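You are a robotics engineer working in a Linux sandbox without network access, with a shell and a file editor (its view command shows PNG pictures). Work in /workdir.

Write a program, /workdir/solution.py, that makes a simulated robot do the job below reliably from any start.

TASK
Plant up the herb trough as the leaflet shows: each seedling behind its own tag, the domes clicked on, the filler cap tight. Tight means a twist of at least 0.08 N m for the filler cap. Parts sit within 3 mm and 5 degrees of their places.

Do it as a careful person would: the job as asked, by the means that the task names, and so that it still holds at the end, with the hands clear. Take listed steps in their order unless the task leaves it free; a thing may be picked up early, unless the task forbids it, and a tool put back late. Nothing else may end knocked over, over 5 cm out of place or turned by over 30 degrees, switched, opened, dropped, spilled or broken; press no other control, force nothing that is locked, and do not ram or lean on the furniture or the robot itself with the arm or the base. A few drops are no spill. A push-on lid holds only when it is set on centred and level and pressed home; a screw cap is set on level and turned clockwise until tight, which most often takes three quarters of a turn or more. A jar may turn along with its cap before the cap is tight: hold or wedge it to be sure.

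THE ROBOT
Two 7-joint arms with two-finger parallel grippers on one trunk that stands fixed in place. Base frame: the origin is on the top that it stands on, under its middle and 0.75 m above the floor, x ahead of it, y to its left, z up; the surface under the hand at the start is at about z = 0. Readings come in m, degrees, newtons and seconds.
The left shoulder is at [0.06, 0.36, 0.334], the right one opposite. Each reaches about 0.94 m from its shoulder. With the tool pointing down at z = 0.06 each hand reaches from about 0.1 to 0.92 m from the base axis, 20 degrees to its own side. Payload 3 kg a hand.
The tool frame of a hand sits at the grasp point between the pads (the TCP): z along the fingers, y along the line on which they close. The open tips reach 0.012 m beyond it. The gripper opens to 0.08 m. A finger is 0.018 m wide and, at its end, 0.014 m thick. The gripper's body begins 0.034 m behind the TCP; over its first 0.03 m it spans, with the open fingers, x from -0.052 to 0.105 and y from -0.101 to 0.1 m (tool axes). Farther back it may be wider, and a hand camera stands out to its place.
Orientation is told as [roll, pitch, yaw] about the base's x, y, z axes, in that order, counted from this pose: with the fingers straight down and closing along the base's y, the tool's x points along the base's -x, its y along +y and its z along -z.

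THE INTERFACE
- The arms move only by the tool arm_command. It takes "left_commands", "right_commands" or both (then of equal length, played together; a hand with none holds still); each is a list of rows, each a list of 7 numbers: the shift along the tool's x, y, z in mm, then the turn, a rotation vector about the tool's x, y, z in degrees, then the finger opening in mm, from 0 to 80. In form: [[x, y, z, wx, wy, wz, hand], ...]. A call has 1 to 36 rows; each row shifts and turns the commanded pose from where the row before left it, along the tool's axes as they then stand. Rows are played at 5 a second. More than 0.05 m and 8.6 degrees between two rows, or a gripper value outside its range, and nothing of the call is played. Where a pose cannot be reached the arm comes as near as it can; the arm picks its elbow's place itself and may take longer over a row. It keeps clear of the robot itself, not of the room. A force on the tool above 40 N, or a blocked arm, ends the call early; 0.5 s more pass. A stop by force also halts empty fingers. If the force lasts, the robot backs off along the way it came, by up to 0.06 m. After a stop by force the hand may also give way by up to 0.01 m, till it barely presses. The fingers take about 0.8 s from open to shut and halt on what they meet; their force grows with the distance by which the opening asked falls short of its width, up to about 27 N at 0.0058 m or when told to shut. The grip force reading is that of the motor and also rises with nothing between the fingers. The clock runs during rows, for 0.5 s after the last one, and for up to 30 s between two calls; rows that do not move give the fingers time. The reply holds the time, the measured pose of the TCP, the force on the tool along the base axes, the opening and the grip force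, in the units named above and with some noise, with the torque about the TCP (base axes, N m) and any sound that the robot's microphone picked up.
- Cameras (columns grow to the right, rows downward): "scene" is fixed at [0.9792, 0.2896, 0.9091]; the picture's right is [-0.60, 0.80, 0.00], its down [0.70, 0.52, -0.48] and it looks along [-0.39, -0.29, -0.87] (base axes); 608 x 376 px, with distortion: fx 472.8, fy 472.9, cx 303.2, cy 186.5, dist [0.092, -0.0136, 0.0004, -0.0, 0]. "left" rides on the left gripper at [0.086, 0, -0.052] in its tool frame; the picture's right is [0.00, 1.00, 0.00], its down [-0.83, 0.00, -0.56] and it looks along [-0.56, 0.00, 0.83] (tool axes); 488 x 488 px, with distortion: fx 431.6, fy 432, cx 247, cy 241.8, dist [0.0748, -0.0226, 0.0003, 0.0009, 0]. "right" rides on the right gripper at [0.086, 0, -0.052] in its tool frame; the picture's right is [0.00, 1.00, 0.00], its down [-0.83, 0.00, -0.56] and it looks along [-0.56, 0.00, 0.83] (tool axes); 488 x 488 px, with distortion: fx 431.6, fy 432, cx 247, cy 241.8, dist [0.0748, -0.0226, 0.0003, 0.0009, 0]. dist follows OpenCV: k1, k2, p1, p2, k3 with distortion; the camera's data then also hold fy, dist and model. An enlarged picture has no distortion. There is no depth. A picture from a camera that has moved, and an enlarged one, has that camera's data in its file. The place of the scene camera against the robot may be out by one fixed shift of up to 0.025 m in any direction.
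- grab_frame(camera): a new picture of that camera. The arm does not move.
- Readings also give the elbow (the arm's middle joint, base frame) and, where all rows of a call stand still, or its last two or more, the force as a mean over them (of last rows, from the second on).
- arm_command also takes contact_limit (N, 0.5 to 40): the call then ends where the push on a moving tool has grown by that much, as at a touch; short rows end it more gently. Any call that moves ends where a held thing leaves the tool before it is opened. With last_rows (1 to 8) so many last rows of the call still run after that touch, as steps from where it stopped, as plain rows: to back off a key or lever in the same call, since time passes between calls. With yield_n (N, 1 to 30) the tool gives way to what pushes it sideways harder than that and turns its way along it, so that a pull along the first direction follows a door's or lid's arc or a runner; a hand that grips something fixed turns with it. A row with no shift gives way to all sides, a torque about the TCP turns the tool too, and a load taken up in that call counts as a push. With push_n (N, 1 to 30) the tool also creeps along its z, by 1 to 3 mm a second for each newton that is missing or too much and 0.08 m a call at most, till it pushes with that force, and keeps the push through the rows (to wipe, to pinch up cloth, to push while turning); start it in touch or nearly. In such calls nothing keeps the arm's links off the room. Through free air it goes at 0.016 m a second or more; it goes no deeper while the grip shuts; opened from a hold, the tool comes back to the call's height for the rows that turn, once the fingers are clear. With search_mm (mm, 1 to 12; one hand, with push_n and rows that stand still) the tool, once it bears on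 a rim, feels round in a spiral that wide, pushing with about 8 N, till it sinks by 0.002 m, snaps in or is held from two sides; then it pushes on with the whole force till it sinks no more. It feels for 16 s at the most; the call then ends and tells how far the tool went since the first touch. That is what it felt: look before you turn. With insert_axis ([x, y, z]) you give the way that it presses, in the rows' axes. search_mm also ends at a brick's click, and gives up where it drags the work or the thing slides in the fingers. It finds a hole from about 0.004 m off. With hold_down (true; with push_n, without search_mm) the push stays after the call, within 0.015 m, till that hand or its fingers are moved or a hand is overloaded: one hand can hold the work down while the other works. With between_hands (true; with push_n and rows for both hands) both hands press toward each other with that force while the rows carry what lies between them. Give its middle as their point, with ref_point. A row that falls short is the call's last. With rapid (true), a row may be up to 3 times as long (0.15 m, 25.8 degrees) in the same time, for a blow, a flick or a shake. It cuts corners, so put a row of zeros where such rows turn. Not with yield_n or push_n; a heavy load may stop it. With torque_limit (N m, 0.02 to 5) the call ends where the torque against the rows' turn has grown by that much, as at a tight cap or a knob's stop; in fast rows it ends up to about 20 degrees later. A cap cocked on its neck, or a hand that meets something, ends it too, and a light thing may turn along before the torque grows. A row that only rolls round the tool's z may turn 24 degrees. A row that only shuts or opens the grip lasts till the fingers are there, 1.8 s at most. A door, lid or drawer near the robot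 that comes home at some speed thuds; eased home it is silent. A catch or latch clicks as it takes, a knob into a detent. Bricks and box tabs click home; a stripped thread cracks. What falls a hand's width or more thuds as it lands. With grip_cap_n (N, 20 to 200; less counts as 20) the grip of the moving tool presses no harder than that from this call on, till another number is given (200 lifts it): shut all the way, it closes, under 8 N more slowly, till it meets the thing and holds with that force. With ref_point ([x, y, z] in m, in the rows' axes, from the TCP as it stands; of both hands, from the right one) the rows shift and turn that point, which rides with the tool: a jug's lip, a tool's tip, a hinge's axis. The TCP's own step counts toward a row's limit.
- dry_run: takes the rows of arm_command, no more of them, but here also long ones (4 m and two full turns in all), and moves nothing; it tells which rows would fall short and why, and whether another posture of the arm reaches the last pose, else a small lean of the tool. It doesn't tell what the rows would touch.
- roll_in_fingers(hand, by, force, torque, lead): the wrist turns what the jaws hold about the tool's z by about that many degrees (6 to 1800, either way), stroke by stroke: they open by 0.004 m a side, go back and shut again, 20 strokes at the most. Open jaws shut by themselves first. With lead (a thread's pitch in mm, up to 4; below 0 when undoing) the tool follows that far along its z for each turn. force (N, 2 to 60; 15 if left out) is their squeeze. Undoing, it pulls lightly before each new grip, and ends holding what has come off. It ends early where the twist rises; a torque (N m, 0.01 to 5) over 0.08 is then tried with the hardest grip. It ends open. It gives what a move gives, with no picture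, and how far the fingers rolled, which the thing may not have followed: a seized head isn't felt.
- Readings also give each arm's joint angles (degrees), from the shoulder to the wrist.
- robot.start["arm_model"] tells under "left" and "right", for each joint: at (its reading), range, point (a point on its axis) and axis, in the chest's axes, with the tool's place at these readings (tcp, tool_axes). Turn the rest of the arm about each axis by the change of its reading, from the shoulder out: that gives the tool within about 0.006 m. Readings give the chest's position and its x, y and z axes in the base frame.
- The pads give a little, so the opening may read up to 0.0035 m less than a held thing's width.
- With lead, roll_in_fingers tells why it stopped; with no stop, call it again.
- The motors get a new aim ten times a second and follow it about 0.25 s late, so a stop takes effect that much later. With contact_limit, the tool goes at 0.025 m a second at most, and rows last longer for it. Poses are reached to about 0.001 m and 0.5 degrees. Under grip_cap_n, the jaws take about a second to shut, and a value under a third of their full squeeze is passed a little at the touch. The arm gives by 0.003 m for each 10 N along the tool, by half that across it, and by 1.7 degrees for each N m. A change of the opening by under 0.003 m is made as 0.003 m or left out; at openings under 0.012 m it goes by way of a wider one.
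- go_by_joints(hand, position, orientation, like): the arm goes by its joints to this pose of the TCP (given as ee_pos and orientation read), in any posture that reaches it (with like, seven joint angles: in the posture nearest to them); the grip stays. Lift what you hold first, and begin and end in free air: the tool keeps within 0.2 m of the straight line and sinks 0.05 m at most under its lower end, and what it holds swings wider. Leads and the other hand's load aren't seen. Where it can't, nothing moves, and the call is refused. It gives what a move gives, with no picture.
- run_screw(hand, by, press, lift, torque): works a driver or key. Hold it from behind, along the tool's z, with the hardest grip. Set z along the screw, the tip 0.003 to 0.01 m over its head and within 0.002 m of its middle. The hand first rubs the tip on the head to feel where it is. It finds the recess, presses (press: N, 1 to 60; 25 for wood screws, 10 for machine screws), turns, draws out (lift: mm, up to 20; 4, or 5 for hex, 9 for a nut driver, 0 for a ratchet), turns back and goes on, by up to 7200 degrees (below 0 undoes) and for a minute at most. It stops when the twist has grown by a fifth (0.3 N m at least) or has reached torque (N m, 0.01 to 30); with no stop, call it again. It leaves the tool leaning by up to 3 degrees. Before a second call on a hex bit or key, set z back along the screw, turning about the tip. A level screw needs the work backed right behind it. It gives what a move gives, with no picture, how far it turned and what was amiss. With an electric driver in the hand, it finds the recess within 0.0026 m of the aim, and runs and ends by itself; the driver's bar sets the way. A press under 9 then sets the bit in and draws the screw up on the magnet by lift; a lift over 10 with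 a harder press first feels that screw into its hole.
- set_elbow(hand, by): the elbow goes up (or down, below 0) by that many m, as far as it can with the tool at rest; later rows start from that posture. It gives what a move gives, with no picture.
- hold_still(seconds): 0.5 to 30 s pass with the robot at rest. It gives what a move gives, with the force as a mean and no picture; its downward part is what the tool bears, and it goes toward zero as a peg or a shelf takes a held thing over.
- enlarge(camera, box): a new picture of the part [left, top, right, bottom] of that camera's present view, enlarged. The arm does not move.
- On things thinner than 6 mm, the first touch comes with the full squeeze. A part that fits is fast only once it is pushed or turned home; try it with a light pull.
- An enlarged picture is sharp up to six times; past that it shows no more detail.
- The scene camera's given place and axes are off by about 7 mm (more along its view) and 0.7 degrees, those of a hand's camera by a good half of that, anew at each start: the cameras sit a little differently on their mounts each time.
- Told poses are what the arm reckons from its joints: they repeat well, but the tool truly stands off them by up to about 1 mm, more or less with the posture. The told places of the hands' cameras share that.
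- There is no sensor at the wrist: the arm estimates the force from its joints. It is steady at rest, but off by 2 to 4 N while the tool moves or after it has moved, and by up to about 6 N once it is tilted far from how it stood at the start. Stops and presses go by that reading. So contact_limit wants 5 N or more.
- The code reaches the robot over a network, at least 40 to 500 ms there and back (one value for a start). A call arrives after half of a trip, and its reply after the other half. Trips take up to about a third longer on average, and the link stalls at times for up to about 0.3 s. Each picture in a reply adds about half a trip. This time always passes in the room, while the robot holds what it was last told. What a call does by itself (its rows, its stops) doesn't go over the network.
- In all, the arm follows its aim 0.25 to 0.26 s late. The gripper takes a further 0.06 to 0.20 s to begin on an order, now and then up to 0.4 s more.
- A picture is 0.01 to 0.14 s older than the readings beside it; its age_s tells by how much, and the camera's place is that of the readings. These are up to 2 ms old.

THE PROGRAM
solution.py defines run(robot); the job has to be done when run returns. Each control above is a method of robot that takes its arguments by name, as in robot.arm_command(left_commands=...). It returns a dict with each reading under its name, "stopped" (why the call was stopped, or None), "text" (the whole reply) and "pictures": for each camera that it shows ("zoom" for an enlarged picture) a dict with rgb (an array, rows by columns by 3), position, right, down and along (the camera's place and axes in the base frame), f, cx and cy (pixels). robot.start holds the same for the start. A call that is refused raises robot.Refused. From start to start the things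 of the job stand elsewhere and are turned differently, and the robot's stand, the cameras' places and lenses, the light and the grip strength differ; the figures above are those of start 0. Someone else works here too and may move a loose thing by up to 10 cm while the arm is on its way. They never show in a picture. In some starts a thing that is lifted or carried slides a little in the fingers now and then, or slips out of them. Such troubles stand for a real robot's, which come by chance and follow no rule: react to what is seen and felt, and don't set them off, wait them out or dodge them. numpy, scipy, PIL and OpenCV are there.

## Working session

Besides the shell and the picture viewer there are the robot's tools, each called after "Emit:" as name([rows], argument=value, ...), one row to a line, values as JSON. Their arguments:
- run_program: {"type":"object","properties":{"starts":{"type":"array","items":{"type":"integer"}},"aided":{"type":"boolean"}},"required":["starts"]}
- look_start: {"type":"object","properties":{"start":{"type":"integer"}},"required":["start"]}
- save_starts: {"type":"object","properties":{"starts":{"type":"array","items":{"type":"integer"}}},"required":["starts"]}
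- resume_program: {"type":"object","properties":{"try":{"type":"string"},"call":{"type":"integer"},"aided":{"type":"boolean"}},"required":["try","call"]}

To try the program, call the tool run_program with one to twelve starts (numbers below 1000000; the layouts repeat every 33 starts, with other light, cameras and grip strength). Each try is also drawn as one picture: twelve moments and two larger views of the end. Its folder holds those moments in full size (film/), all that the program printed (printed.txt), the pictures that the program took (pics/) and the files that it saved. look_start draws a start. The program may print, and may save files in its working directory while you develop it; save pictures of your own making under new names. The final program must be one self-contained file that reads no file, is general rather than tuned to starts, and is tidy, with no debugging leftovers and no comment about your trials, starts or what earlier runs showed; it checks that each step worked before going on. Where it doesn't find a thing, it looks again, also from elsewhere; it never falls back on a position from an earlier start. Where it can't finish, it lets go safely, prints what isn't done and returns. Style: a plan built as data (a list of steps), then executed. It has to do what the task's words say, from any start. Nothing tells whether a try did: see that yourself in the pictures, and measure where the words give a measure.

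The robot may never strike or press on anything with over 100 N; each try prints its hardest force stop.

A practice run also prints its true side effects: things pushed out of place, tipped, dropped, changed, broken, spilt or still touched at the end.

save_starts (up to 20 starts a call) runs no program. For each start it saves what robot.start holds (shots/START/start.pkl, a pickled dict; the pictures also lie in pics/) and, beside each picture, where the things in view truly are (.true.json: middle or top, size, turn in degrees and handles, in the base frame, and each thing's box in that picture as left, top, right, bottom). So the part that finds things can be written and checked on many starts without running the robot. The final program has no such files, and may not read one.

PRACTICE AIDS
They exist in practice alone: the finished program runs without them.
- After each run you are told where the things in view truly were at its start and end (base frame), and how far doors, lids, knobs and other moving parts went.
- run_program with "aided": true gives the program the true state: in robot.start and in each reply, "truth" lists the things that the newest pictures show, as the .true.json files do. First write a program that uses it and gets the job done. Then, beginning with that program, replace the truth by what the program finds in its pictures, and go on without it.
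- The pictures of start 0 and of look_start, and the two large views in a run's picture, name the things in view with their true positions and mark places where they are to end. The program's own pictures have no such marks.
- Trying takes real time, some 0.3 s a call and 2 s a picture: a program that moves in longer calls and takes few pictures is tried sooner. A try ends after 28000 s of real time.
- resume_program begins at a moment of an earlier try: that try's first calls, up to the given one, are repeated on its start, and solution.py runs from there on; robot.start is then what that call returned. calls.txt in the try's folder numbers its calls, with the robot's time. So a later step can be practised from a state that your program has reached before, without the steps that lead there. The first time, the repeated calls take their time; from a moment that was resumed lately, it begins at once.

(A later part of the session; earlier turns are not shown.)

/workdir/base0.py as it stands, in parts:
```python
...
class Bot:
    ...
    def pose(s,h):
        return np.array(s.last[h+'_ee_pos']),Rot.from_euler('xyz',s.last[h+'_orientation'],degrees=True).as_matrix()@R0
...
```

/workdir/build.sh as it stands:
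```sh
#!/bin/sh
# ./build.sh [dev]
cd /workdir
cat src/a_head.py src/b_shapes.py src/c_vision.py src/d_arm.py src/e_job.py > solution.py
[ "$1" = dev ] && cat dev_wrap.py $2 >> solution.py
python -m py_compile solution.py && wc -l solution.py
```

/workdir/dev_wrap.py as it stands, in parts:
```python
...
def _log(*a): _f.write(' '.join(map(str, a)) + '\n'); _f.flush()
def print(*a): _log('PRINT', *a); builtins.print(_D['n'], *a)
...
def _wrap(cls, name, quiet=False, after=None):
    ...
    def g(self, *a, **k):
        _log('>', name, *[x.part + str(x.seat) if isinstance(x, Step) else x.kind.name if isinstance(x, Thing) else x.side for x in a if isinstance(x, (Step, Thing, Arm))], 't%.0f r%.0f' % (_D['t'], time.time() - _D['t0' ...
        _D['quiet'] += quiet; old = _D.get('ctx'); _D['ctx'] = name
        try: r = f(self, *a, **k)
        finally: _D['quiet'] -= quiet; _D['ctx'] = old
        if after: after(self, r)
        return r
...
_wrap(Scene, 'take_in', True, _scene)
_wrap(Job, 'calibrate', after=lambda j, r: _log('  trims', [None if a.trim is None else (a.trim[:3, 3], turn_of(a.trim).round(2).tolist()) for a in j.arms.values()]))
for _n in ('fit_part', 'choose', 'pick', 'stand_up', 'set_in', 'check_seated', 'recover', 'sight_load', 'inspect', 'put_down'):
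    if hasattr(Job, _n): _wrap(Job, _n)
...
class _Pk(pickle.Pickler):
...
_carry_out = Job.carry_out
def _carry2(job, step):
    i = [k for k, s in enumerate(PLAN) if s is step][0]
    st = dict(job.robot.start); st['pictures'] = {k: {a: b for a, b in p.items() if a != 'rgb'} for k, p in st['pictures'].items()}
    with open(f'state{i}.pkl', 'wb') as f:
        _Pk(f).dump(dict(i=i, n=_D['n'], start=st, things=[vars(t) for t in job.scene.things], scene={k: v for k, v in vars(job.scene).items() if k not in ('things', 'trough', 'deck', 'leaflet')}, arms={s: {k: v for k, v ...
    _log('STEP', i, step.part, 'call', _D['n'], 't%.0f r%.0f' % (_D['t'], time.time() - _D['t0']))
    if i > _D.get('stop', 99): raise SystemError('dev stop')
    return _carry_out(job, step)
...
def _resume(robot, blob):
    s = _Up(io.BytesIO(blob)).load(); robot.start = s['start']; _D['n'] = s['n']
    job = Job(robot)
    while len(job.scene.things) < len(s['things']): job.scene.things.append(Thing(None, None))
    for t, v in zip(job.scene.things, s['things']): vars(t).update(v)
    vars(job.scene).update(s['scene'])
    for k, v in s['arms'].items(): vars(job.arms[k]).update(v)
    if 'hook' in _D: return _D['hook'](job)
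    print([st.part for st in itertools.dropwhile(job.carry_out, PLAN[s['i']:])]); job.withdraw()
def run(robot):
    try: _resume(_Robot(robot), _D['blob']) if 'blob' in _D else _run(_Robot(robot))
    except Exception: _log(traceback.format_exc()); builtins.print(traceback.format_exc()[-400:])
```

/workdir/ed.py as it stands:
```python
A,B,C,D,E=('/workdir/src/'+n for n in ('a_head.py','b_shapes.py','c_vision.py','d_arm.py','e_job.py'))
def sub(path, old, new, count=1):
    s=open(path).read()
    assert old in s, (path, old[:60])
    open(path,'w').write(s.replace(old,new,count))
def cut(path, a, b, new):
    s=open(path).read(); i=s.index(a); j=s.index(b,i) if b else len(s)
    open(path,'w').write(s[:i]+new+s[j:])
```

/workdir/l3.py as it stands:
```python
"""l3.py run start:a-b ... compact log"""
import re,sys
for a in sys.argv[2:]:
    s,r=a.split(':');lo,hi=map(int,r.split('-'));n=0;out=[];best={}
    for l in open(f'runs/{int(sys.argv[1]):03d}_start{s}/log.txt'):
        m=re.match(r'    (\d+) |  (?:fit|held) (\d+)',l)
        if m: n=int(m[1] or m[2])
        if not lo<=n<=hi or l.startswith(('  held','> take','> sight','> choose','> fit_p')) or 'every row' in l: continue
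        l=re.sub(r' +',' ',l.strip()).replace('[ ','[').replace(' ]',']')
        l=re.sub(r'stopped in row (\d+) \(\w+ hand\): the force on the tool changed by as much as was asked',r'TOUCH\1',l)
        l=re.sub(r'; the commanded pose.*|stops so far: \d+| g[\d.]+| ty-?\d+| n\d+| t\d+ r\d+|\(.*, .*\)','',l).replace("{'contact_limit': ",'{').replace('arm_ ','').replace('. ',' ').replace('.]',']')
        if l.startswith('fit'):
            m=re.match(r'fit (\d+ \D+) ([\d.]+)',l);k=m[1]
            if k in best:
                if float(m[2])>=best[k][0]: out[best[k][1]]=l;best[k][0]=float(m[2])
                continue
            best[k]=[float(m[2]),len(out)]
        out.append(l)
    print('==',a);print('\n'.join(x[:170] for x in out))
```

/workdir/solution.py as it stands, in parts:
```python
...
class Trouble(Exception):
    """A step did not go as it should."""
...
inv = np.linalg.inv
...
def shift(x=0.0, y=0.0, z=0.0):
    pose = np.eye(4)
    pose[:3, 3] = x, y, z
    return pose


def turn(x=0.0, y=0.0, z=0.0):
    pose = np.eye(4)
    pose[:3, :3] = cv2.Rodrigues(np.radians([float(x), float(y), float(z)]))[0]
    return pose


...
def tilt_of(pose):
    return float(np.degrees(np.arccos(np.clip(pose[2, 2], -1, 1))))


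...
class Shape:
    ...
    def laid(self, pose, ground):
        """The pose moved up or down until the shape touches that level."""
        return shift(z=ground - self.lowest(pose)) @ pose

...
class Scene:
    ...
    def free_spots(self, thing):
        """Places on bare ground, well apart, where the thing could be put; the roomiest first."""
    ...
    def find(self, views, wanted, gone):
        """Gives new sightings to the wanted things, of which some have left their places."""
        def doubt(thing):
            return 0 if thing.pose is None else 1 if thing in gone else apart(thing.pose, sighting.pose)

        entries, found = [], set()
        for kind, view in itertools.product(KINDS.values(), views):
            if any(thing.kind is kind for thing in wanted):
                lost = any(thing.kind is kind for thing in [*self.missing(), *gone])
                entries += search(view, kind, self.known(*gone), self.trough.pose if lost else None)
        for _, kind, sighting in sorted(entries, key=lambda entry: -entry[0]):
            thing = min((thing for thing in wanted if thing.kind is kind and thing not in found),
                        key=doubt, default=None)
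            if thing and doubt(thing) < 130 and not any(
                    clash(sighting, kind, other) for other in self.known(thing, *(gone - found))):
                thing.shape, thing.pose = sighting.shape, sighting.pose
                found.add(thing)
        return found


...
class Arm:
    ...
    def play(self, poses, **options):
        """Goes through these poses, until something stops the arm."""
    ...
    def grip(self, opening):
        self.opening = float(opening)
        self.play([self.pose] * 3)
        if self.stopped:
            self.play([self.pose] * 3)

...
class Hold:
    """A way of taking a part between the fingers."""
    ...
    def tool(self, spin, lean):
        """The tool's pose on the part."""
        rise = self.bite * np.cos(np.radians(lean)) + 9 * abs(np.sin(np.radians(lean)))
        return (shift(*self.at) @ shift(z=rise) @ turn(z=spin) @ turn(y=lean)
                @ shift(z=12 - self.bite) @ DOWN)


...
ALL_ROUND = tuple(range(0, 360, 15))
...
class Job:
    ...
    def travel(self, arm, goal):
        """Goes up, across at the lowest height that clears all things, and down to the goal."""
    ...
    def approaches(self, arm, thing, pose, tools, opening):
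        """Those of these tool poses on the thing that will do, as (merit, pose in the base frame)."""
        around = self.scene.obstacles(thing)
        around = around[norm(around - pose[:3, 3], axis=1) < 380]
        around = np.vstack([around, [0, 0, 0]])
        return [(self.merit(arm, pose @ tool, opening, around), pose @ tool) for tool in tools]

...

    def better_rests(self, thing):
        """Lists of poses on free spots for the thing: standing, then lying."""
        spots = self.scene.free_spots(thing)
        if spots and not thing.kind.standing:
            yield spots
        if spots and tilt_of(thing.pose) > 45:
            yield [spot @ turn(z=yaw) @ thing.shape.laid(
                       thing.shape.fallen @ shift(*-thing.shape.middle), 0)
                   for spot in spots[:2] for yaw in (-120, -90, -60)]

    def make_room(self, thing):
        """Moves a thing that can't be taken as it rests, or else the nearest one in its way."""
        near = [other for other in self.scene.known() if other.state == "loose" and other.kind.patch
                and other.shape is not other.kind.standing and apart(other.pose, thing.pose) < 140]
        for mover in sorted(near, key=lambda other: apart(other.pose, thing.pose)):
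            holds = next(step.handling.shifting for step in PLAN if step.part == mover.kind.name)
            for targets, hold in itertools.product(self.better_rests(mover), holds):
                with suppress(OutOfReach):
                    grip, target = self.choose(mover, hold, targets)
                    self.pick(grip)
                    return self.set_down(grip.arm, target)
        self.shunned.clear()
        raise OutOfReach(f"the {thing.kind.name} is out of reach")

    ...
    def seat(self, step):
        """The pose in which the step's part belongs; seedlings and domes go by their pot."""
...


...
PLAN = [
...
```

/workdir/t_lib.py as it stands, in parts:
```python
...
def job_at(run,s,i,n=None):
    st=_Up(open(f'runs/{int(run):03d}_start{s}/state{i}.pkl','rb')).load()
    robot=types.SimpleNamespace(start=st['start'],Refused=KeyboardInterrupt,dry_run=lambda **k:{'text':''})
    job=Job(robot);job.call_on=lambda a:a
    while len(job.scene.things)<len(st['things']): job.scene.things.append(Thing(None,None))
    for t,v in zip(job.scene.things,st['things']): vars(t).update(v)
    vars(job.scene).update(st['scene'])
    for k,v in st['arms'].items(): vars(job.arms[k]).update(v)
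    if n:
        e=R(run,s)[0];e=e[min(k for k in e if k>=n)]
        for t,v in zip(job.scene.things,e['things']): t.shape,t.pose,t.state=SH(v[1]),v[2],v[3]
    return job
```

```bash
        """Pushes a tag's stem down its socket, feeling for the slot if it meets the rim."""
        if arm.lower(shift(z=11) @ goal, 0.8, 6):
            arm.play([arm.pose] * 3, push_n=10, search_mm=4)
        self.expect_at(arm, goal, 15.0)
        arm.lower(at_height(arm.pose, goal[2, 3] - 5), 1.2, 14)
        self.expect_at(arm, goal, 8.0)

    def click_on(self, arm, goal):
        """Presses a dome onto its pot, giving way sideways, until it is heard to snap."""
        arm.lower(shift(z=14) @ goal, 4.0, 7)
        self.expect_at(arm, goal, 18.0)
        for press in (lambda: arm.lower(shift(z=-3) @ goal, 1.0, 6),
                      lambda: arm.play([arm.pose] * 8, push_n=30, yield_n=2),
                      lambda: arm.lower(shift(z=-25) @ arm.pose, 1.0, 34)):
            press()
            if "snap" in arm.text:
                arm.play([shift(z=GIVE * max(arm.force[2], 0.0)) @ arm.pose] * 2)
                return
            self.expect_at(arm, goal, 7.0)
        raise Stuck("the dome did not snap on")

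    def screw_on(self, arm, goal):
        """Sets the cap on the neck and turns it until the twist shows that it is tight."""
        arm.lower(shift(z=3) @ goal, 0.8, 6)
        self.expect_at(arm, goal, 7.5)
        arm.read(self.robot.roll_in_fingers(hand=arm.side, by=900, torque=0.14, lead=3))
        arm.opening = arm.width
        if "torque asked" not in arm.stopped:
            raise Trouble("the cap did not come tight")

    @staticmethod
    def expect_at(arm, goal, within):
        if arm.pose[2, 3] - goal[2, 3] > within:
            raise Stuck(f"the {arm.load.kind.name} did not go down into its seat")

    def sits(self, view, thing, step):
        """Whether the picture shows the part in its seat."""
        scene = self.scene
        if thing is scene.deck:
            sighting = fit_afresh(view, DECK, self.seat(step), leeway(4, 2), (), reach=8)
        else:
            self.sight_deck(view)
            sighting = fit(view, thing.shape, self.seat(step), leeway((1, 1, 0.5), 1.5),
                           scene.known(thing, scene.trough))
        level = at_height(upright(sighting.pose), self.seat(step)[2, 3])
        raised = abs(carry(sighting.pose - level, thing.shape.corners)[:, 2]).max()
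        if sighting.score < 0.45 or raised > 2.8 or paint_share(sighting, thing.kind) < 0.06:
            return False
        thing.pose, thing.state = level, "seated"
        return True

    def check_seated(self, arm, thing, step):
        if not (self.sits(arm.look(), thing, step)
                or self.sits(self.view_from_above(thing.pose, 300), thing, step)):
            raise Trouble(f"the {thing.kind.name} does not sit in its place")

    def fit_part(self, step):
        """One attempt at a step."""
        scene = self.scene
        spare = [thing for thing in scene.things
                 if thing.kind.name == step.part and thing.state == "loose"]
        thing = min(spare, key=self.bother)
        if thing is scene.deck:
            self.locate(thing)
        for arm in self.arms:
            if arm.trim is None and (thing is not scene.deck or arm is self.nearest_arm(thing.pose)):
                self.calibrate(arm)
        if thing is scene.deck:
            self.locate_trough()
        else:
            self.locate(thing)
        arm, target = self.fetch(thing, step)
        spin = yaw_of(inv(self.seat(step)) @ target)
        for tries_left in (2, 1, 0):
            try:
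                self.set_in(self.call_on(arm), step, spin)
                break
            except Stuck as trouble:
                if not tries_left:
                    raise
                print(f"{step.part}: {trouble}")
                arm.move(shift(z=step.handling.depth + 10) @ arm.pose)
                if isinstance(trouble, Strayed):
                    self.locate_trough()
        self.let_go(arm, 130 if thing is scene.deck else 60)
        self.check_seated(arm, thing, step)

    def bother(self, thing):
        """Ranks like parts: first one that is on the trough, then standing ones, near ones first."""
        if thing.pose is None or thing is self.scene.deck:
            return np.inf
        return (apart(thing.pose, self.scene.deck.pose) + 1000 * (tilt_of(thing.pose) > 45)
                - 2000 * aloft(thing.shape, thing.pose))

    def recover(self):
        """After trouble: gets the hands up and clear, and puts back what is held."""
        for arm in sorted(self.arms, key=lambda arm: bool(arm.load)):
            with suppress(*self.troubles):
                if arm.pose[2, 3] < 300:
                    arm.move(shift(z=50) @ arm.pose if arm.load else arm.pose @ shift(z=-50))
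            with suppress(Trouble):
                if arm.load:
                    self.sight_load(arm, arm.look())
            if arm.load:
                self.set_down(arm, arm.origin)

    def carry_out(self, step):
        self.shunned.clear()
        for attempt in range(ATTEMPTS):
            try:
                if attempt:
                    self.recover()
                    self.locate_trough()
                self.fit_part(step)
                return True
            except self.troubles as trouble:
                print(f"{step.part}: {trouble}")
        with suppress(*self.troubles):
            self.recover()
        return False

    def withdraw(self):
        self.call_on(None)


def level_spins(pose):
    """The tool's yaws on a round thing; on a fallen one the fingers have to close level."""
    if tilt_of(pose) < 45:
        return ALL_ROUND
    return heading(pose[2, :2]) + np.array([0, 180])


def settled(sighting, last, hold):
    """A measured pose, without the slight tilt and the spin that a round thing can't show."""
    pose = sighting.pose
    if not hold.spins:
        pose = pose @ turn(z=yaw_of(inv(pose) @ last))
    return upright(pose) if tilt_of(pose) < 5 and sighting.shape is not DECK else pose


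# ---------------------------------------------------------------- the plan

def both_ways(*angles):
    return tuple(sorted({way * angle for angle in angles for way in (1, -1)}))


DECKS = Handling(Job.rest_in, 6, 0.8, Hold((15, HOLE_Y, 3), (30, 24), (2, 8), spins=(90, -90)))
CAPS = Handling(
    Job.screw_on, 9.2, 0.8, Hold((0, 0, 5.5), (39, 46), (25, 32)),
    [Hold((0, 0, 8), (39, 39), (25, 32), both_ways(0, 20, 40)),
     Hold((0, 0, 11), (39, 39), (25, 32)), Hold((0, 0, -1), (39, 39), (25, 32), both_ways(90))],
    Hold((0, 0, 0), (39, 39), (25, 32), (-110, -130)))
POTS = Handling(
    Job.rest_in, 38.5, 1.5, Hold((0, 0, 45.5), (66, 58), (44, 52.5), both_ways(0, 15, 30)),
    [Hold((0, 0, 45.5), (62, 58), (44, 52.5), both_ways(0, 15, 30, 45)),
     Hold((0, 0, 10), (54, 50), (31, 42), both_ways(60, 75, 90))],
    Hold((0, 0, 9), (54, 50), (31, 42), (-90, -105)))
SEEDLINGS = Handling(
    Job.plant, 26.5, 1.2, Hold((0, 0, 28.5), (48, 41), (24, 33)),
    [Hold((0, 0, 28.5), (42, 41), (24, 33), both_ways(0, 20, 40)),
     Hold((0, 0, 8), (46, 41), (24, 33), both_ways(60, 75, 90, 110))],
    Hold((0, 0, 8), (46, 41), (24, 33), (-105, -125)))
TAGS = Handling(
    Job.push_in, 17, 0.7, Hold((0, 0, 24), (20, 12), (0.7, 4.2), spins=(0, 180)),
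    [Hold((0, 0, 19), (52, 50), (35, 43), (-90, 90), (90, -90), bite=3),
     Hold((0, 0, -3), (20, 20), (4.5, 10), (-90, 90), (90, -90), bite=3)],
    Hold((0, 0, -3), (20, 20), (4.5, 10), (-90,), (90, -90), bite=3))
DOMES = Handling(
    Job.click_on, 52, 0.9, Hold((0, 0, 71.5), (34, 30), (9.5, 16)),
    [Hold((0, 0, 72), (34, 34), (9.5, 16), both_ways(0, 25, 45, 55, 65, 75, 88, 100))])

PLAN = [
    Step("deck", (0, 0, DECK_LEVEL), DECKS),
    Step("filler cap", (NECK_X, HOLE_Y, 1), CAPS),
    *(Step("pot", (x, HOLE_Y, -38.5), POTS) for x in HOLES.values()),
    *(Step(f"{herb} seedling", (x, HOLE_Y, -12), SEEDLINGS) for herb, x in HOLES.items()),
    *(Step(f"{herb} tag", (x, SOCKET_Y, -9), TAGS) for herb, x in HOLES.items()),
    *(Step("dome", (x, HOLE_Y, 4), DOMES) for x in HOLES.values()),
]


def run(robot):
    job = Job(robot)
    job.survey(job.scene.things)
    left_over = list(itertools.dropwhile(job.carry_out, PLAN))
    job.withdraw()
    print("Not done: " + ", ".join(step.part for step in left_over) if left_over else "All done.")
EOF
./build.sh; grep -h roll runs/025_start{0,2,4,7}/log.txt | cut -c1-420; python mv.py 25 10:236-250
```

```text
1624 solution.py
    83 roll r 0 {'hand': 'right', 'by': 900, 'torque': 0.14, 'lead': 3} [567.3  36.5  77.3] [ 0.1  0.2 70.9] F [ 0.9 -1.3  1.1] w45.4 g0.0 fingers rolled: 525.0 | strokes: 6 | stopped: the twist at the wrist rose to the torque asked for
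    92 roll r 0 {'hand': 'right', 'by': 900, 'torque': 0.14, 'lead': 3} [471.3  99.6  77.3] [ -0.1  -0.2 -26.9] F [ 1.  -0.4 -0.1] w45.6 g0.1 fingers rolled: 498.0 | strokes: 5 | stopped: the twist at the wrist rose to the torque asked for
    79 roll r 0 {'hand': 'right', 'by': 900, 'torque': 0.14, 'lead': 3} [509.3  63.   78.4] [  0.3   0.2 -29.2] F [-0.7 -1.1 -1.2] w45.5 g0.0 fingers rolled: 492.0 | strokes: 5 | stopped: the twist at the wrist rose to the torque asked for
    118 roll r 0 {'hand': 'right', 'by': 900, 'torque': 0.14, 'lead': 3} [472.6 110.5  77.1] [  0.2   0.5 -15.3] F [-0.3  1.4  0.9] w45.8 g0.0 fingers rolled: 502.0 | strokes: 5 | stopped: the twist at the wrist rose to the torque asked for
```

View /workdir/v/a.png

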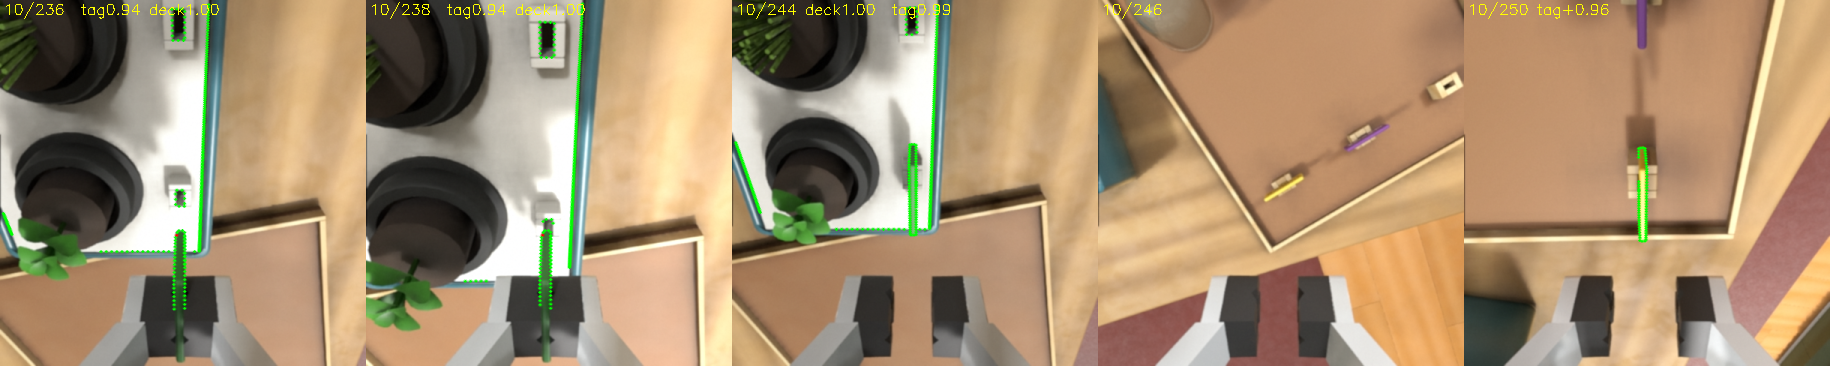

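```bash
cd /workdir && cat > e1.py <<'EOF'
from ed import *
sub(C,'''                found.add(thing)
''','''                found.add(thing)
                self.sites.append(thing.pose[:2, 3])
''')
sub(E,'''    if tilt_of(pose) < 45:
        return ALL_ROUND''','''    if abs(tilt_of(pose) - 90) > 45:
        return ALL_ROUND''')
cut(E,'    def better_rests','    def make_room','''    def better_rests(self, thing, handling):
        """Lists of poses on free spots: standing ones, then lying ones that are easy to pick from."""
        def ease(pose):
            hold = handling.passing
            tools = [hold.tool(spin, hold.leans[0]) for spin in hold.spins or level_spins(pose)]
            return max(merit for arm in self.arms
                       for merit, _ in self.approaches(arm, thing, pose, tools, hold.openings[0]))

        shape, spots = thing.shape, self.scene.free_spots(thing)
        if spots and not thing.kind.standing:
            yield spots
        if spots and tilt_of(thing.pose) > 45:
            lying = shape.laid(shape.fallen @ shift(*-shape.middle), 0)
            yield sorted((spot @ turn(z=yaw) @ lying for spot in spots[:3] for yaw in ALL_ROUND[::2]),
                         key=ease)[-14:]

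''')
sub(E,'''            holds = next(step.handling.shifting for step in PLAN if step.part == mover.kind.name)
            for targets, hold in itertools.product(self.better_rests(mover), holds):''','''            handling = next(step.handling for step in PLAN if step.part == mover.kind.name)
            for targets, hold in itertools.product(self.better_rests(mover, handling),
                                                   handling.shifting):''')
sub(E,'''55, 65, 75, 88, 100))])''','''55, 65, 75, 88, 100))],
    Hold((0, 0, 22), (70, 66), (48, 58), (-90, -105, -120)))''')
W='dev_wrap.py'
sub(W,"for a in j.arms.values()]))","for a in j.arms]))")
sub(W,"'stand_up', 'set_in'","'make_room', 'hand_over', 'set_down', 'set_in'")
sub(W,"for s, a in job.arms.items()}","for s, a in enumerate(job.arms)}")
sub(W,"else x.side for x in a if isinstance(x, (Step, Thing, Arm))]","else x.side if isinstance(x, Arm) else f'{x.arm.side} {x.thing.kind.name} at{x.hold.at[2]} lean{180 - tilt_of(x.grasp):.0f}' for x in a if isinstance(x, (Step, Thing, Arm, Grip))]")
EOF
python e1.py
cat > x_drop.py <<'EOF'

# forced drops: _D['drops'] = {step index: tip angle}, _D['only'] = steps to run
_set_in = Job.set_in
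def _set_in2(job, arm, step, spin):
    i = [k for k, s in enumerate(PLAN) if s is step][0]
    rng = np.random.default_rng([i, _D.get('seed', 0), int(1e4 * job.robot.start['left_ee_pos'][0])])
    if i not in _D['drops'] or rng.random() > _D.get('p', 1): return _set_in(job, arm, step, spin)
    tip = _D['drops'].pop(i); share = rng.uniform(*_D.get('share', (0.05, 0.85)))
    def move(*goals):
        route = arm.route(goals, 30.0, ease=True); arm.play(route[:1 + int(share * len(route))])
    arm.move = move
    try: job.travel(arm, shift(z=step.handling.depth + 25) @ job.seat(step) @ turn(z=spin) @ inv(arm.grasp))
    finally: del arm.move
    if tip: arm.move(shift(z=15) @ arm.pose @ turn(y=tip))
    o = arm.opening; arm.grip(min(80, arm.width + 20)); arm.grip(o)
    raise Trouble(f'DEV DROP {share:.2f}')
Job.set_in = _set_in2
_co = Job.carry_out
def _co2(job, step):
    i = [k for k, s in enumerate(PLAN) if s is step][0]
    if 'only' in _D and i not in _D['only']: return True
    return _co(job, step) or (i > 4 or i == 1) and (print('FAILED', i) or True)
Job.carry_out = _co2
ATTEMPTS = 4
EOF
./build.sh dev x_drop.py; echo "_D.update(only=(0,2,5,8,11),drops={2:55,5:55,8:0,11:55},share=(0.1,0.25))" >> solution.py
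python - <<'E'
import cv2,numpy as np
ims=[]
for n in ('scene','left'):
    im=cv2.imread(f'/workdir/shots/0/pics/000_{n}.png');print(im.shape)
E
ls runs/025_start10/film
```

```text
1772 solution.py
(376, 608, 3)
(488, 488, 3)
00_0s.png
01_51s.png
02_81s.png
03_105s.png
04_135s.png
05_179s.png
06_245s.png
07_309s.png
08_394s.png
09_492s.png
10_612s.png
11_730s.png
```

Emit:
run_program(starts=[10,7,3,1], aided=true)

```text
start 10: the program ran to its end; ended at 140 s after 53 calls; force stops 0; side effects: none; picture: runs/030_start10/film.png
truly, at the start (base frame, m): herb trough middle [0.556, -0.093, 0.031], turned 87.0 degrees; pot deck middle [0.623, -0.528, 0.024], turned 171.0 degrees; wick pot middle [0.722, -0.229, 0.027], turned -58.0 degrees; basil seedling middle [0.56, 0.242, 0.036], turned 105.0 degrees; basil tag middle [0.616, 0.344, 0.025], turned 105.0 degrees; wick pot middle [0.564, -0.375, 0.032], turned 102.0 degrees; chive seedling middle [0.54, 0.305, 0.038], turned -130.0 degrees; chive tag middle [0.659, 0.18, 0.025], turned 105.0 degrees; wick pot middle [0.452, -0.408, 0.032], turned 161.0 degrees; red kale seedling middle [0.594, 0.146, 0.035], turned -3.0 degrees; red kale tag middle [0.637, 0.262, 0.025], turned 105.0 degrees; filler cap middle [0.549, -0.307, 0.013], turned 102.0 degrees; clear dome middle [0.489, 0.135, 0.047], turned 105.0 degrees; clear dome middle [0.468, 0.218, 0.047], turned 105.0 degrees; clear dome middle [0.446, 0.3, 0.047], turned 105.0 degrees; parts tray middle [0.55, 0.239, 0.012], turned 105.0 degrees
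truly, at the end (base frame, m): herb trough middle [0.556, -0.093, 0.031], turned 87.0 degrees; pot deck middle [0.556, -0.093, 0.067], turned 87.0 degrees; wick pot middle [0.722, -0.229, 0.027], turned -58.0 degrees; basil seedling middle [0.56, 0.242, 0.036], turned 105.0 degrees; basil tag middle [0.616, 0.344, 0.025], turned 105.0 degrees; wick pot middle [0.564, -0.375, 0.032], turned 102.0 degrees; chive seedling middle [0.54, 0.305, 0.038], turned -130.0 degrees; chive tag middle [0.659, 0.18, 0.025], turned 105.0 degrees; wick pot middle [0.452, -0.408, 0.032], turned 161.0 degrees; red kale seedling middle [0.594, 0.146, 0.035], turned -3.0 degrees; red kale tag middle [0.637, 0.262, 0.025], turned 105.0 degrees; filler cap middle [0.549, -0.307, 0.013], turned 102.0 degrees; clear dome middle [0.489, 0.135, 0.047], turned 105.0 degrees; clear dome middle [0.468, 0.218, 0.047], turned 105.0 degrees; clear dome middle [0.446, 0.3, 0.047], turned 105.0 degrees; herb trough leaflet middle [0.236, -0.104, 0.133], turned 82.0 degrees
ob.arms)}))
    ~~~~~~~~~~~^^^^^^^^^^^^^^^^^^^^^^^^^^^^^^^^^^^^^^^^^^^^^^^^^^^^^^^^^^^^^^^^^^^^^^^^^^^^^^^^^^^^^^^^^^^^^^^^^^^^^^^^^^^^^^^^^^^^^^^^^^^^^^^^^^^^^^^^^^^^^^^^^^^^^^^^^^^^^^^^^^^^^^^^^^^^^^^^^^^^^^^^^^^^^^^^^^^^^^^^^^^^^^^^^^^^^^^^^^^^^^^^^^^^^^^^^^^^^^^^^^^^^^^^^^^^^^^^^^^^^^^^^^^^^^^^
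_pickle.PicklingError: Can't pickle <class '<run_path>.Hold'>: import of module '<run_path>' failed

start 7: the program ran to its end; ended at 122 s after 47 calls; force stops 0; side effects: none; picture: runs/030_start7/film.png
truly, at the start (base frame, m): herb trough middle [0.489, 0.003, 0.031], turned 93.0 degrees; pot deck middle [0.419, -0.398, 0.025], turned 4.0 degrees; wick pot middle [0.645, -0.035, 0.027], turned -175.0 degrees; basil seedling middle [0.527, 0.313, 0.036], turned 88.0 degrees; basil tag middle [0.61, 0.395, 0.025], turned 88.0 degrees; wick pot middle [0.514, -0.276, 0.032], turned 87.0 degrees; chive seedling middle [0.53, 0.398, 0.038], turned 88.0 degrees; chive tag middle [0.605, 0.225, 0.025], turned 88.0 degrees; wick pot middle [0.438, -0.199, 0.032], turned 66.0 degrees; red kale seedling middle [0.538, 0.245, 0.035], turned 142.0 degrees; red kale tag middle [0.607, 0.31, 0.025], turned 88.0 degrees; filler cap middle [0.517, -0.207, 0.013], turned 87.0 degrees; clear dome middle [0.43, 0.23, 0.047], turned 88.0 degrees; clear dome middle [0.432, 0.315, 0.047], turned 88.0 degrees; clear dome middle [0.435, 0.4, 0.047], turned 88.0 degrees; parts tray middle [0.517, 0.313, 0.012], turned 88.0 degrees
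truly, at the end (base frame, m): herb trough middle [0.489, 0.003, 0.031], turned 93.0 degrees; pot deck middle [0.489, 0.003, 0.067], turned 93.0 degrees; wick pot middle [0.645, -0.035, 0.027], turned -175.0 degrees; basil seedling middle [0.527, 0.313, 0.036], turned 88.0 degrees; basil tag middle [0.61, 0.395, 0.025], turned 88.0 degrees; wick pot middle [0.585, -0.299, 0.032], turned 87.0 degrees; chive seedling middle [0.53, 0.398, 0.038], turned 88.0 degrees; chive tag middle [0.605, 0.225, 0.025], turned 88.0 degrees; wick pot middle [0.438, -0.199, 0.032], turned 66.0 degrees; red kale seedling middle [0.538, 0.245, 0.035], turned 142.0 degrees; red kale tag middle [0.607, 0.31, 0.025], turned 88.0 degrees; filler cap middle [0.517, -0.207, 0.013], turned 87.0 degrees; clear dome middle [0.43, 0.23, 0.047], turned 88.0 degrees; clear dome middle [0.432, 0.315, 0.047], turned 88.0 degrees; clear dome middle [0.435, 0.4, 0.047], turned 88.0 degrees; herb trough leaflet middle [0.195, 0.004, 0.133], turned 87.0 degrees
ob.arms)}))
    ~~~~~~~~~~~^^^^^^^^^^^^^^^^^^^^^^^^^^^^^^^^^^^^^^^^^^^^^^^^^^^^^^^^^^^^^^^^^^^^^^^^^^^^^^^^^^^^^^^^^^^^^^^^^^^^^^^^^^^^^^^^^^^^^^^^^^^^^^^^^^^^^^^^^^^^^^^^^^^^^^^^^^^^^^^^^^^^^^^^^^^^^^^^^^^^^^^^^^^^^^^^^^^^^^^^^^^^^^^^^^^^^^^^^^^^^^^^^^^^^^^^^^^^^^^^^^^^^^^^^^^^^^^^^^^^^^^^^^^^^^^^
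_pickle.PicklingError: Can't pickle <class '<run_path>.Hold'>: import of module '<run_path>' failed

start 3: the program ran to its end; ended at 164 s after 64 calls; force stops 0; side effects: none; picture: runs/030_start3/film.png
truly, at the start (base frame, m): herb trough middle [0.456, -0.047, 0.031], turned 84.0 degrees; pot deck middle [0.484, -0.424, 0.025], turned -177.0 degrees; wick pot middle [0.574, -0.235, 0.032], turned 152.0 degrees; basil seedling middle [0.523, 0.258, 0.036], turned 82.0 degrees; basil tag middle [0.615, 0.331, 0.025], turned 82.0 degrees; wick pot middle [0.478, -0.318, 0.032], turned 93.0 degrees; chive seedling middle [0.536, 0.343, 0.038], turned 82.0 degrees; chive tag middle [0.59, 0.163, 0.025], turned 82.0 degrees; wick pot middle [0.384, -0.311, 0.032], turned -94.0 degrees; red kale seedling middle [0.511, 0.174, 0.035], turned 82.0 degrees; red kale tag middle [0.602, 0.247, 0.025], turned 82.0 degrees; filler cap middle [0.459, -0.249, 0.013], turned 128.0 degrees; clear dome middle [0.417, 0.188, 0.047], turned 82.0 degrees; clear dome middle [0.429, 0.272, 0.047], turned 82.0 degrees; clear dome middle [0.442, 0.356, 0.047], turned 82.0 degrees; parts tray middle [0.513, 0.26, 0.012], turned 82.0 degrees
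truly, at the end (base frame, m): herb trough middle [0.456, -0.047, 0.031], turned 84.0 degrees; pot deck middle [0.456, -0.047, 0.067], turned 84.0 degrees; wick pot middle [0.574, -0.235, 0.032], turned 152.0 degrees; basil seedling middle [0.523, 0.258, 0.036], turned 82.0 degrees; basil tag middle [0.615, 0.331, 0.025], turned 82.0 degrees; wick pot middle [0.478, -0.318, 0.032], turned 93.0 degrees; chive seedling middle [0.536, 0.343, 0.038], turned 82.0 degrees; chive tag middle [0.59, 0.163, 0.025], turned 82.0 degrees; wick pot middle [0.384, -0.311, 0.032], turned -94.0 degrees; red kale seedling middle [0.511, 0.174, 0.035], turned 82.0 degrees; red kale tag middle [0.602, 0.247, 0.025], turned 82.0 degrees; filler cap middle [0.459, -0.249, 0.013], turned 128.0 degrees; clear dome middle [0.417, 0.188, 0.047], turned 82.0 degrees; clear dome middle [0.429, 0.272, 0.047], turned 82.0 degrees; clear dome middle [0.442, 0.356, 0.047], turned 82.0 degrees; herb trough leaflet middle [0.179, -0.045, 0.133], turned 92.0 degrees
35 deck: stopped in row 3 (right hand): the held thing left the tool; the commanded pose is now the measured one
ob.arms)}))
    ~~~~~~~~~~~^^^^^^^^^^^^^^^^^^^^^^^^^^^^^^^^^^^^^^^^^^^^^^^^^^^^^^^^^^^^^^^^^^^^^^^^^^^^^^^^^^^^^^^^^^^^^^^^^^^^^^^^^^^^^^^^^^^^^^^^^^^^^^^^^^^^^^^^^^^^^^^^^^^^^^^^^^^^^^^^^^^^^^^^^^^^^^^^^^^^^^^^^^^^^^^^^^^^^^^^^^^^^^^^^^^^^^^^^^^^^^^^^^^^^^^^^^^^^^^^^^^^^^^^^^^^^^^^^^^^^^^^^^^^^^^^
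_pickle.PicklingError: Can't pickle <class '<run_path>.Hold'>: import of module '<run_path>' failed

start 1: the program ran to its end; ended at 115 s after 47 calls; force stops 0; side effects: none; picture: runs/030_start1/film.png
truly, at the start (base frame, m): herb trough middle [0.511, -0.012, 0.031], turned 94.0 degrees; pot deck middle [0.495, -0.427, 0.025], turned 17.0 degrees; wick pot middle [0.666, -0.019, 0.027], turned -61.0 degrees; basil seedling middle [0.539, 0.303, 0.036], turned 81.0 degrees; basil tag middle [0.632, 0.374, 0.025], turned 81.0 degrees; wick pot middle [0.535, -0.285, 0.032], turned 95.0 degrees; chive seedling middle [0.546, 0.395, 0.038], turned -113.0 degrees; chive tag middle [0.605, 0.206, 0.025], turned 81.0 degrees; wick pot middle [0.449, -0.279, 0.032], turned 68.0 degrees; red kale seedling middle [0.526, 0.219, 0.035], turned 81.0 degrees; red kale tag middle [0.618, 0.29, 0.025], turned 81.0 degrees; filler cap middle [0.529, -0.217, 0.013], turned 95.0 degrees; clear dome middle [0.432, 0.234, 0.047], turned 81.0 degrees; clear dome middle [0.445, 0.318, 0.047], turned 81.0 degrees; clear dome middle [0.459, 0.402, 0.047], turned 81.0 degrees; parts tray middle [0.529, 0.304, 0.012], turned 81.0 degrees
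truly, at the end (base frame, m): herb trough middle [0.511, -0.012, 0.031], turned 94.0 degrees; pot deck middle [0.511, -0.011, 0.067], turned 94.0 degrees; wick pot middle [0.666, -0.019, 0.027], turned -61.0 degrees; basil seedling middle [0.539, 0.303, 0.036], turned 81.0 degrees; basil tag middle [0.632, 0.374, 0.025], turned 81.0 degrees; wick pot middle [0.535, -0.285, 0.032], turned 95.0 degrees; chive seedling middle [0.546, 0.395, 0.038], turned -113.0 degrees; chive tag middle [0.605, 0.206, 0.025], turned 81.0 degrees; wick pot middle [0.449, -0.279, 0.032], turned 68.0 degrees; red kale seedling middle [0.526, 0.219, 0.035], turned 81.0 degrees; red kale tag middle [0.618, 0.29, 0.025], turned 81.0 degrees; filler cap middle [0.529, -0.217, 0.013], turned 95.0 degrees; clear dome middle [0.432, 0.234, 0.047], turned 81.0 degrees; clear dome middle [0.445, 0.318, 0.047], turned 81.0 degrees; clear dome middle [0.459, 0.402, 0.047], turned 81.0 degrees; herb trough leaflet middle [0.218, -0.001, 0.133], turned 81.0 degrees
ob.arms)}))
    ~~~~~~~~~~~^^^^^^^^^^^^^^^^^^^^^^^^^^^^^^^^^^^^^^^^^^^^^^^^^^^^^^^^^^^^^^^^^^^^^^^^^^^^^^^^^^^^^^^^^^^^^^^^^^^^^^^^^^^^^^^^^^^^^^^^^^^^^^^^^^^^^^^^^^^^^^^^^^^^^^^^^^^^^^^^^^^^^^^^^^^^^^^^^^^^^^^^^^^^^^^^^^^^^^^^^^^^^^^^^^^^^^^^^^^^^^^^^^^^^^^^^^^^^^^^^^^^^^^^^^^^^^^^^^^^^^^^^^^^^^^^
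_pickle.PicklingError: Can't pickle <class '<run_path>.Hold'>: import of module '<run_path>' failed
```

```bash
cd /workdir && cat > e1.py <<'EOF'
from ed import *
W='dev_wrap.py'
cut(W,"def _carry2(job, step):","    _log('STEP'",'''def _save(job, step, name=None):
    i = [k for k, s in enumerate(PLAN) if s is step][0]
    st = dict(job.robot.start); st['pictures'] = {k: {a: b for a, b in p.items() if a != 'rgb'} for k, p in st['pictures'].items()}
    with open(f'state{name or i}.pkl', 'wb') as f:
        _Pk(f).dump(dict(i=i, n=_D['n'], drops=dict(_D.get('drops', {})), start=st, things=[vars(t) for t in job.scene.things], scene={k: v for k, v in vars(job.scene).items() if k not in ('things', 'trough', 'deck', 'leaflet')}, arms={s: {k: v for k, v in vars(a).items() if k not in ('robot', 'hold')} for s, a in enumerate(job.arms)}))
    return i
_fit_part = Job.fit_part
def _fit_part2(job, step): _save(job, step, f"c{_D['n']}"); _log('SAVE', f"c{_D['n']}"); return _fit_part(job, step)
Job.fit_part = _fit_part2
def _carry2(job, step):
    i = _save(job, step)
''')
sub(W,"_D['n'] = s['n']\n","_D['n'] = s['n']; _D['drops'] = s.get('drops', {}) if 'redrop' not in _D else _D['redrop']\n")
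sub(W,"builtins.print(traceback.format_exc()[-400:])","builtins.print('CRASH', traceback.format_exc().splitlines()[-1][:150])")
sub('t_lib.py',"vars(job.arms[k]).update(v)","vars(job.arms[{'left':0,'right':1}.get(k,k)]).update(v)")
EOF
python e1.py; ./build.sh dev x_drop.py; echo "_D.update(only=(0,2,5,8,11),drops={2:55,5:55,8:0,11:55},share=(0.1,0.25))" >> solution.py; python l3.py 30 3:30-44; grep "scene" runs/030_start7/log.txt | tail -4;  grep STEP runs/030_start7/log.txt; tail -20 runs/030_start7/log.txt | grep " r[0-9]" 
```

```text
1778 solution.py
== 3:30-44
30 r 9 {8} [470.2 -433.5 57.8] [-0.3 0 93.7] F [0.3 -1.3 -0.8] w29.9
fit 31 deck 1.00 0.35 [485.1 -423.9 19] y-176.4 l[-0.1 -0] d [0 -0 0] ERR [1.1 0.1 1] tt0
32 r 7 {8} [471 -432.5 33.8] [-0.3 0 93.7] F [-1.9 -0.7 0.4] w29.9
33 r 3 [471 -432.5 33.9] [-0.2 0 93.7] F [-1.6 -0.8 0.4] w4.7
34 r 6 {30} [470.2 -432.8 55.7] [-0.2 0 93.7] F [2.4 -1.7 -2.1] w4.7
35 r 3 [470.4 -432.2 79.1] [-0.3 0 93.7] F [0.9 -1.6 -0.6] w0.0 stopped in row 3 (right hand): the held thing left the tool
PRINT deck: stopped in row 3 (right hand): the held thing left the tool
> recover
36 r 4 [470.3 -432.1 129.1] [-0.3 0 93.7] F [-0.6 -0.2 -0.8] w0.0
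fit 37 deck 0.19 0.28 [484.6 -421.4 108.2] y-176.0 l[8.8 0.2] d [0 -0.1 -1.4] ERR [-0.4 1.5 90.1] tt0
38 r 21 [489 -20 293.3] [-0.3 34.2 38] F [-0.4 -1.1 -2.6] w79.7
40 r 18 [525.8 -429.5 290.5] [-0.3 34 -8.6] F [-0.4 0.1 0.1] w79.7
42 r 18 [489 -20.2 295.2] [0 34.3 37.9] F [-1.4 -0.9 -1.3] w79.7
  scene basil tag [606.1 398.4   6. ] y87.8 l[-0.1 -2.6]
  scene chive tag [600.2 228.7   6. ] y88.8 l[ 0.  -0.3]
  scene red kale tag [604.5 313.5   6. ] y88.2 l[ 0.1 -3.6]
    _Pk(f).dump(dict(i=i, n=_D['n'], start=st, things=[vars(t) for t in job.scene.things], scene={k: v for k, v in vars(job.scene).items() if k not in ('things', 'trough', 'deck', 'leaflet')}, arms={s: {k: v for k, v in vars(a).items() if k != 'robot'} for s, a in enumerate(job.arms)}))
STEP 0 deck call 12 t24 r69
```

Emit:
run_program(starts=[10], aided=true)

```text
start 10: the program ran to its end; ended at 1017 s after 477 calls; force stops 0; side effects: none; picture: runs/031_start10/film.png
truly, at the start (base frame, m): herb trough middle [0.556, -0.093, 0.031], turned 87.0 degrees; pot deck middle [0.623, -0.528, 0.024], turned 171.0 degrees; wick pot middle [0.722, -0.229, 0.027], turned -58.0 degrees; basil seedling middle [0.56, 0.242, 0.036], turned 105.0 degrees; basil tag middle [0.616, 0.344, 0.025], turned 105.0 degrees; wick pot middle [0.564, -0.375, 0.032], turned 102.0 degrees; chive seedling middle [0.54, 0.305, 0.038], turned -130.0 degrees; chive tag middle [0.659, 0.18, 0.025], turned 105.0 degrees; wick pot middle [0.452, -0.408, 0.032], turned 161.0 degrees; red kale seedling middle [0.594, 0.146, 0.035], turned -3.0 degrees; red kale tag middle [0.637, 0.262, 0.025], turned 105.0 degrees; filler cap middle [0.549, -0.307, 0.013], turned 102.0 degrees; clear dome middle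 [0.489, 0.135, 0.047], turned 105.0 degrees; clear dome middle [0.468, 0.218, 0.047], turned 105.0 degrees; clear dome middle [0.446, 0.3, 0.047], turned 105.0 degrees; parts tray middle [0.55, 0.239, 0.012], turned 105.0 degrees
truly, at the end (base frame, m): herb trough middle [0.556, -0.093, 0.031], turned 87.0 degrees; pot deck middle [0.556, -0.094, 0.067], turned 87.0 degrees; wick pot middle [0.543, -0.183, 0.048], turned -29.0 degrees; basil seedling middle [0.474, 0.265, 0.022], turned 67.0 degrees; basil tag middle [0.59, -0.186, 0.07], turned 87.0 degrees; wick pot middle [0.564, -0.375, 0.032], turned 102.0 degrees; chive seedling middle [0.56, 0.239, 0.038], turned -111.0 degrees; chive tag middle [0.659, 0.18, 0.025], turned 105.0 degrees; wick pot middle [0.452, -0.408, 0.032], turned 161.0 degrees; red kale seedling middle [0.594, 0.147, 0.035], turned -4.0 degrees; red kale tag middle [0.637, 0.262, 0.025], turned 105.0 degrees; filler cap middle [0.549, -0.307, 0.013], turned 102.0 degrees; clear dome middle [0.484, 0.115, 0.034], turned 85.0 degrees; clear dome middle [0.543, -0.183, 0.105], turned 122.0 degrees; clear dome middle [0.423, 0.302, 0.047], turned 83.0 degrees; orange walking shorts middle [0.261, 0.567, 0.028], its own corners (two of the hem, then the upper outer ends) [[0.223, 0.589, 0.001], [0.234, 0.495, 0.001], [0.22, 0.482, 0.044], [0.194, 0.607, 0.011]], the middle of its top edge [0.254, 0.483, 0.051], 22% lying open
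78 pot: the right hand fell short of its goal
136 basil seedling: DEV DROP 0.19
197 basil seedling: the basil seedling is not to be seen
247 basil seedling: the basil seedling is not to be seen
297 basil seedling: the basil seedling is not to be seen
297 FAILED 5
314 basil tag: DEV DROP 0.11
326 basil tag: the basil tag is not where it was
443 dome: DEV DROP 0.17
477 All done.
```

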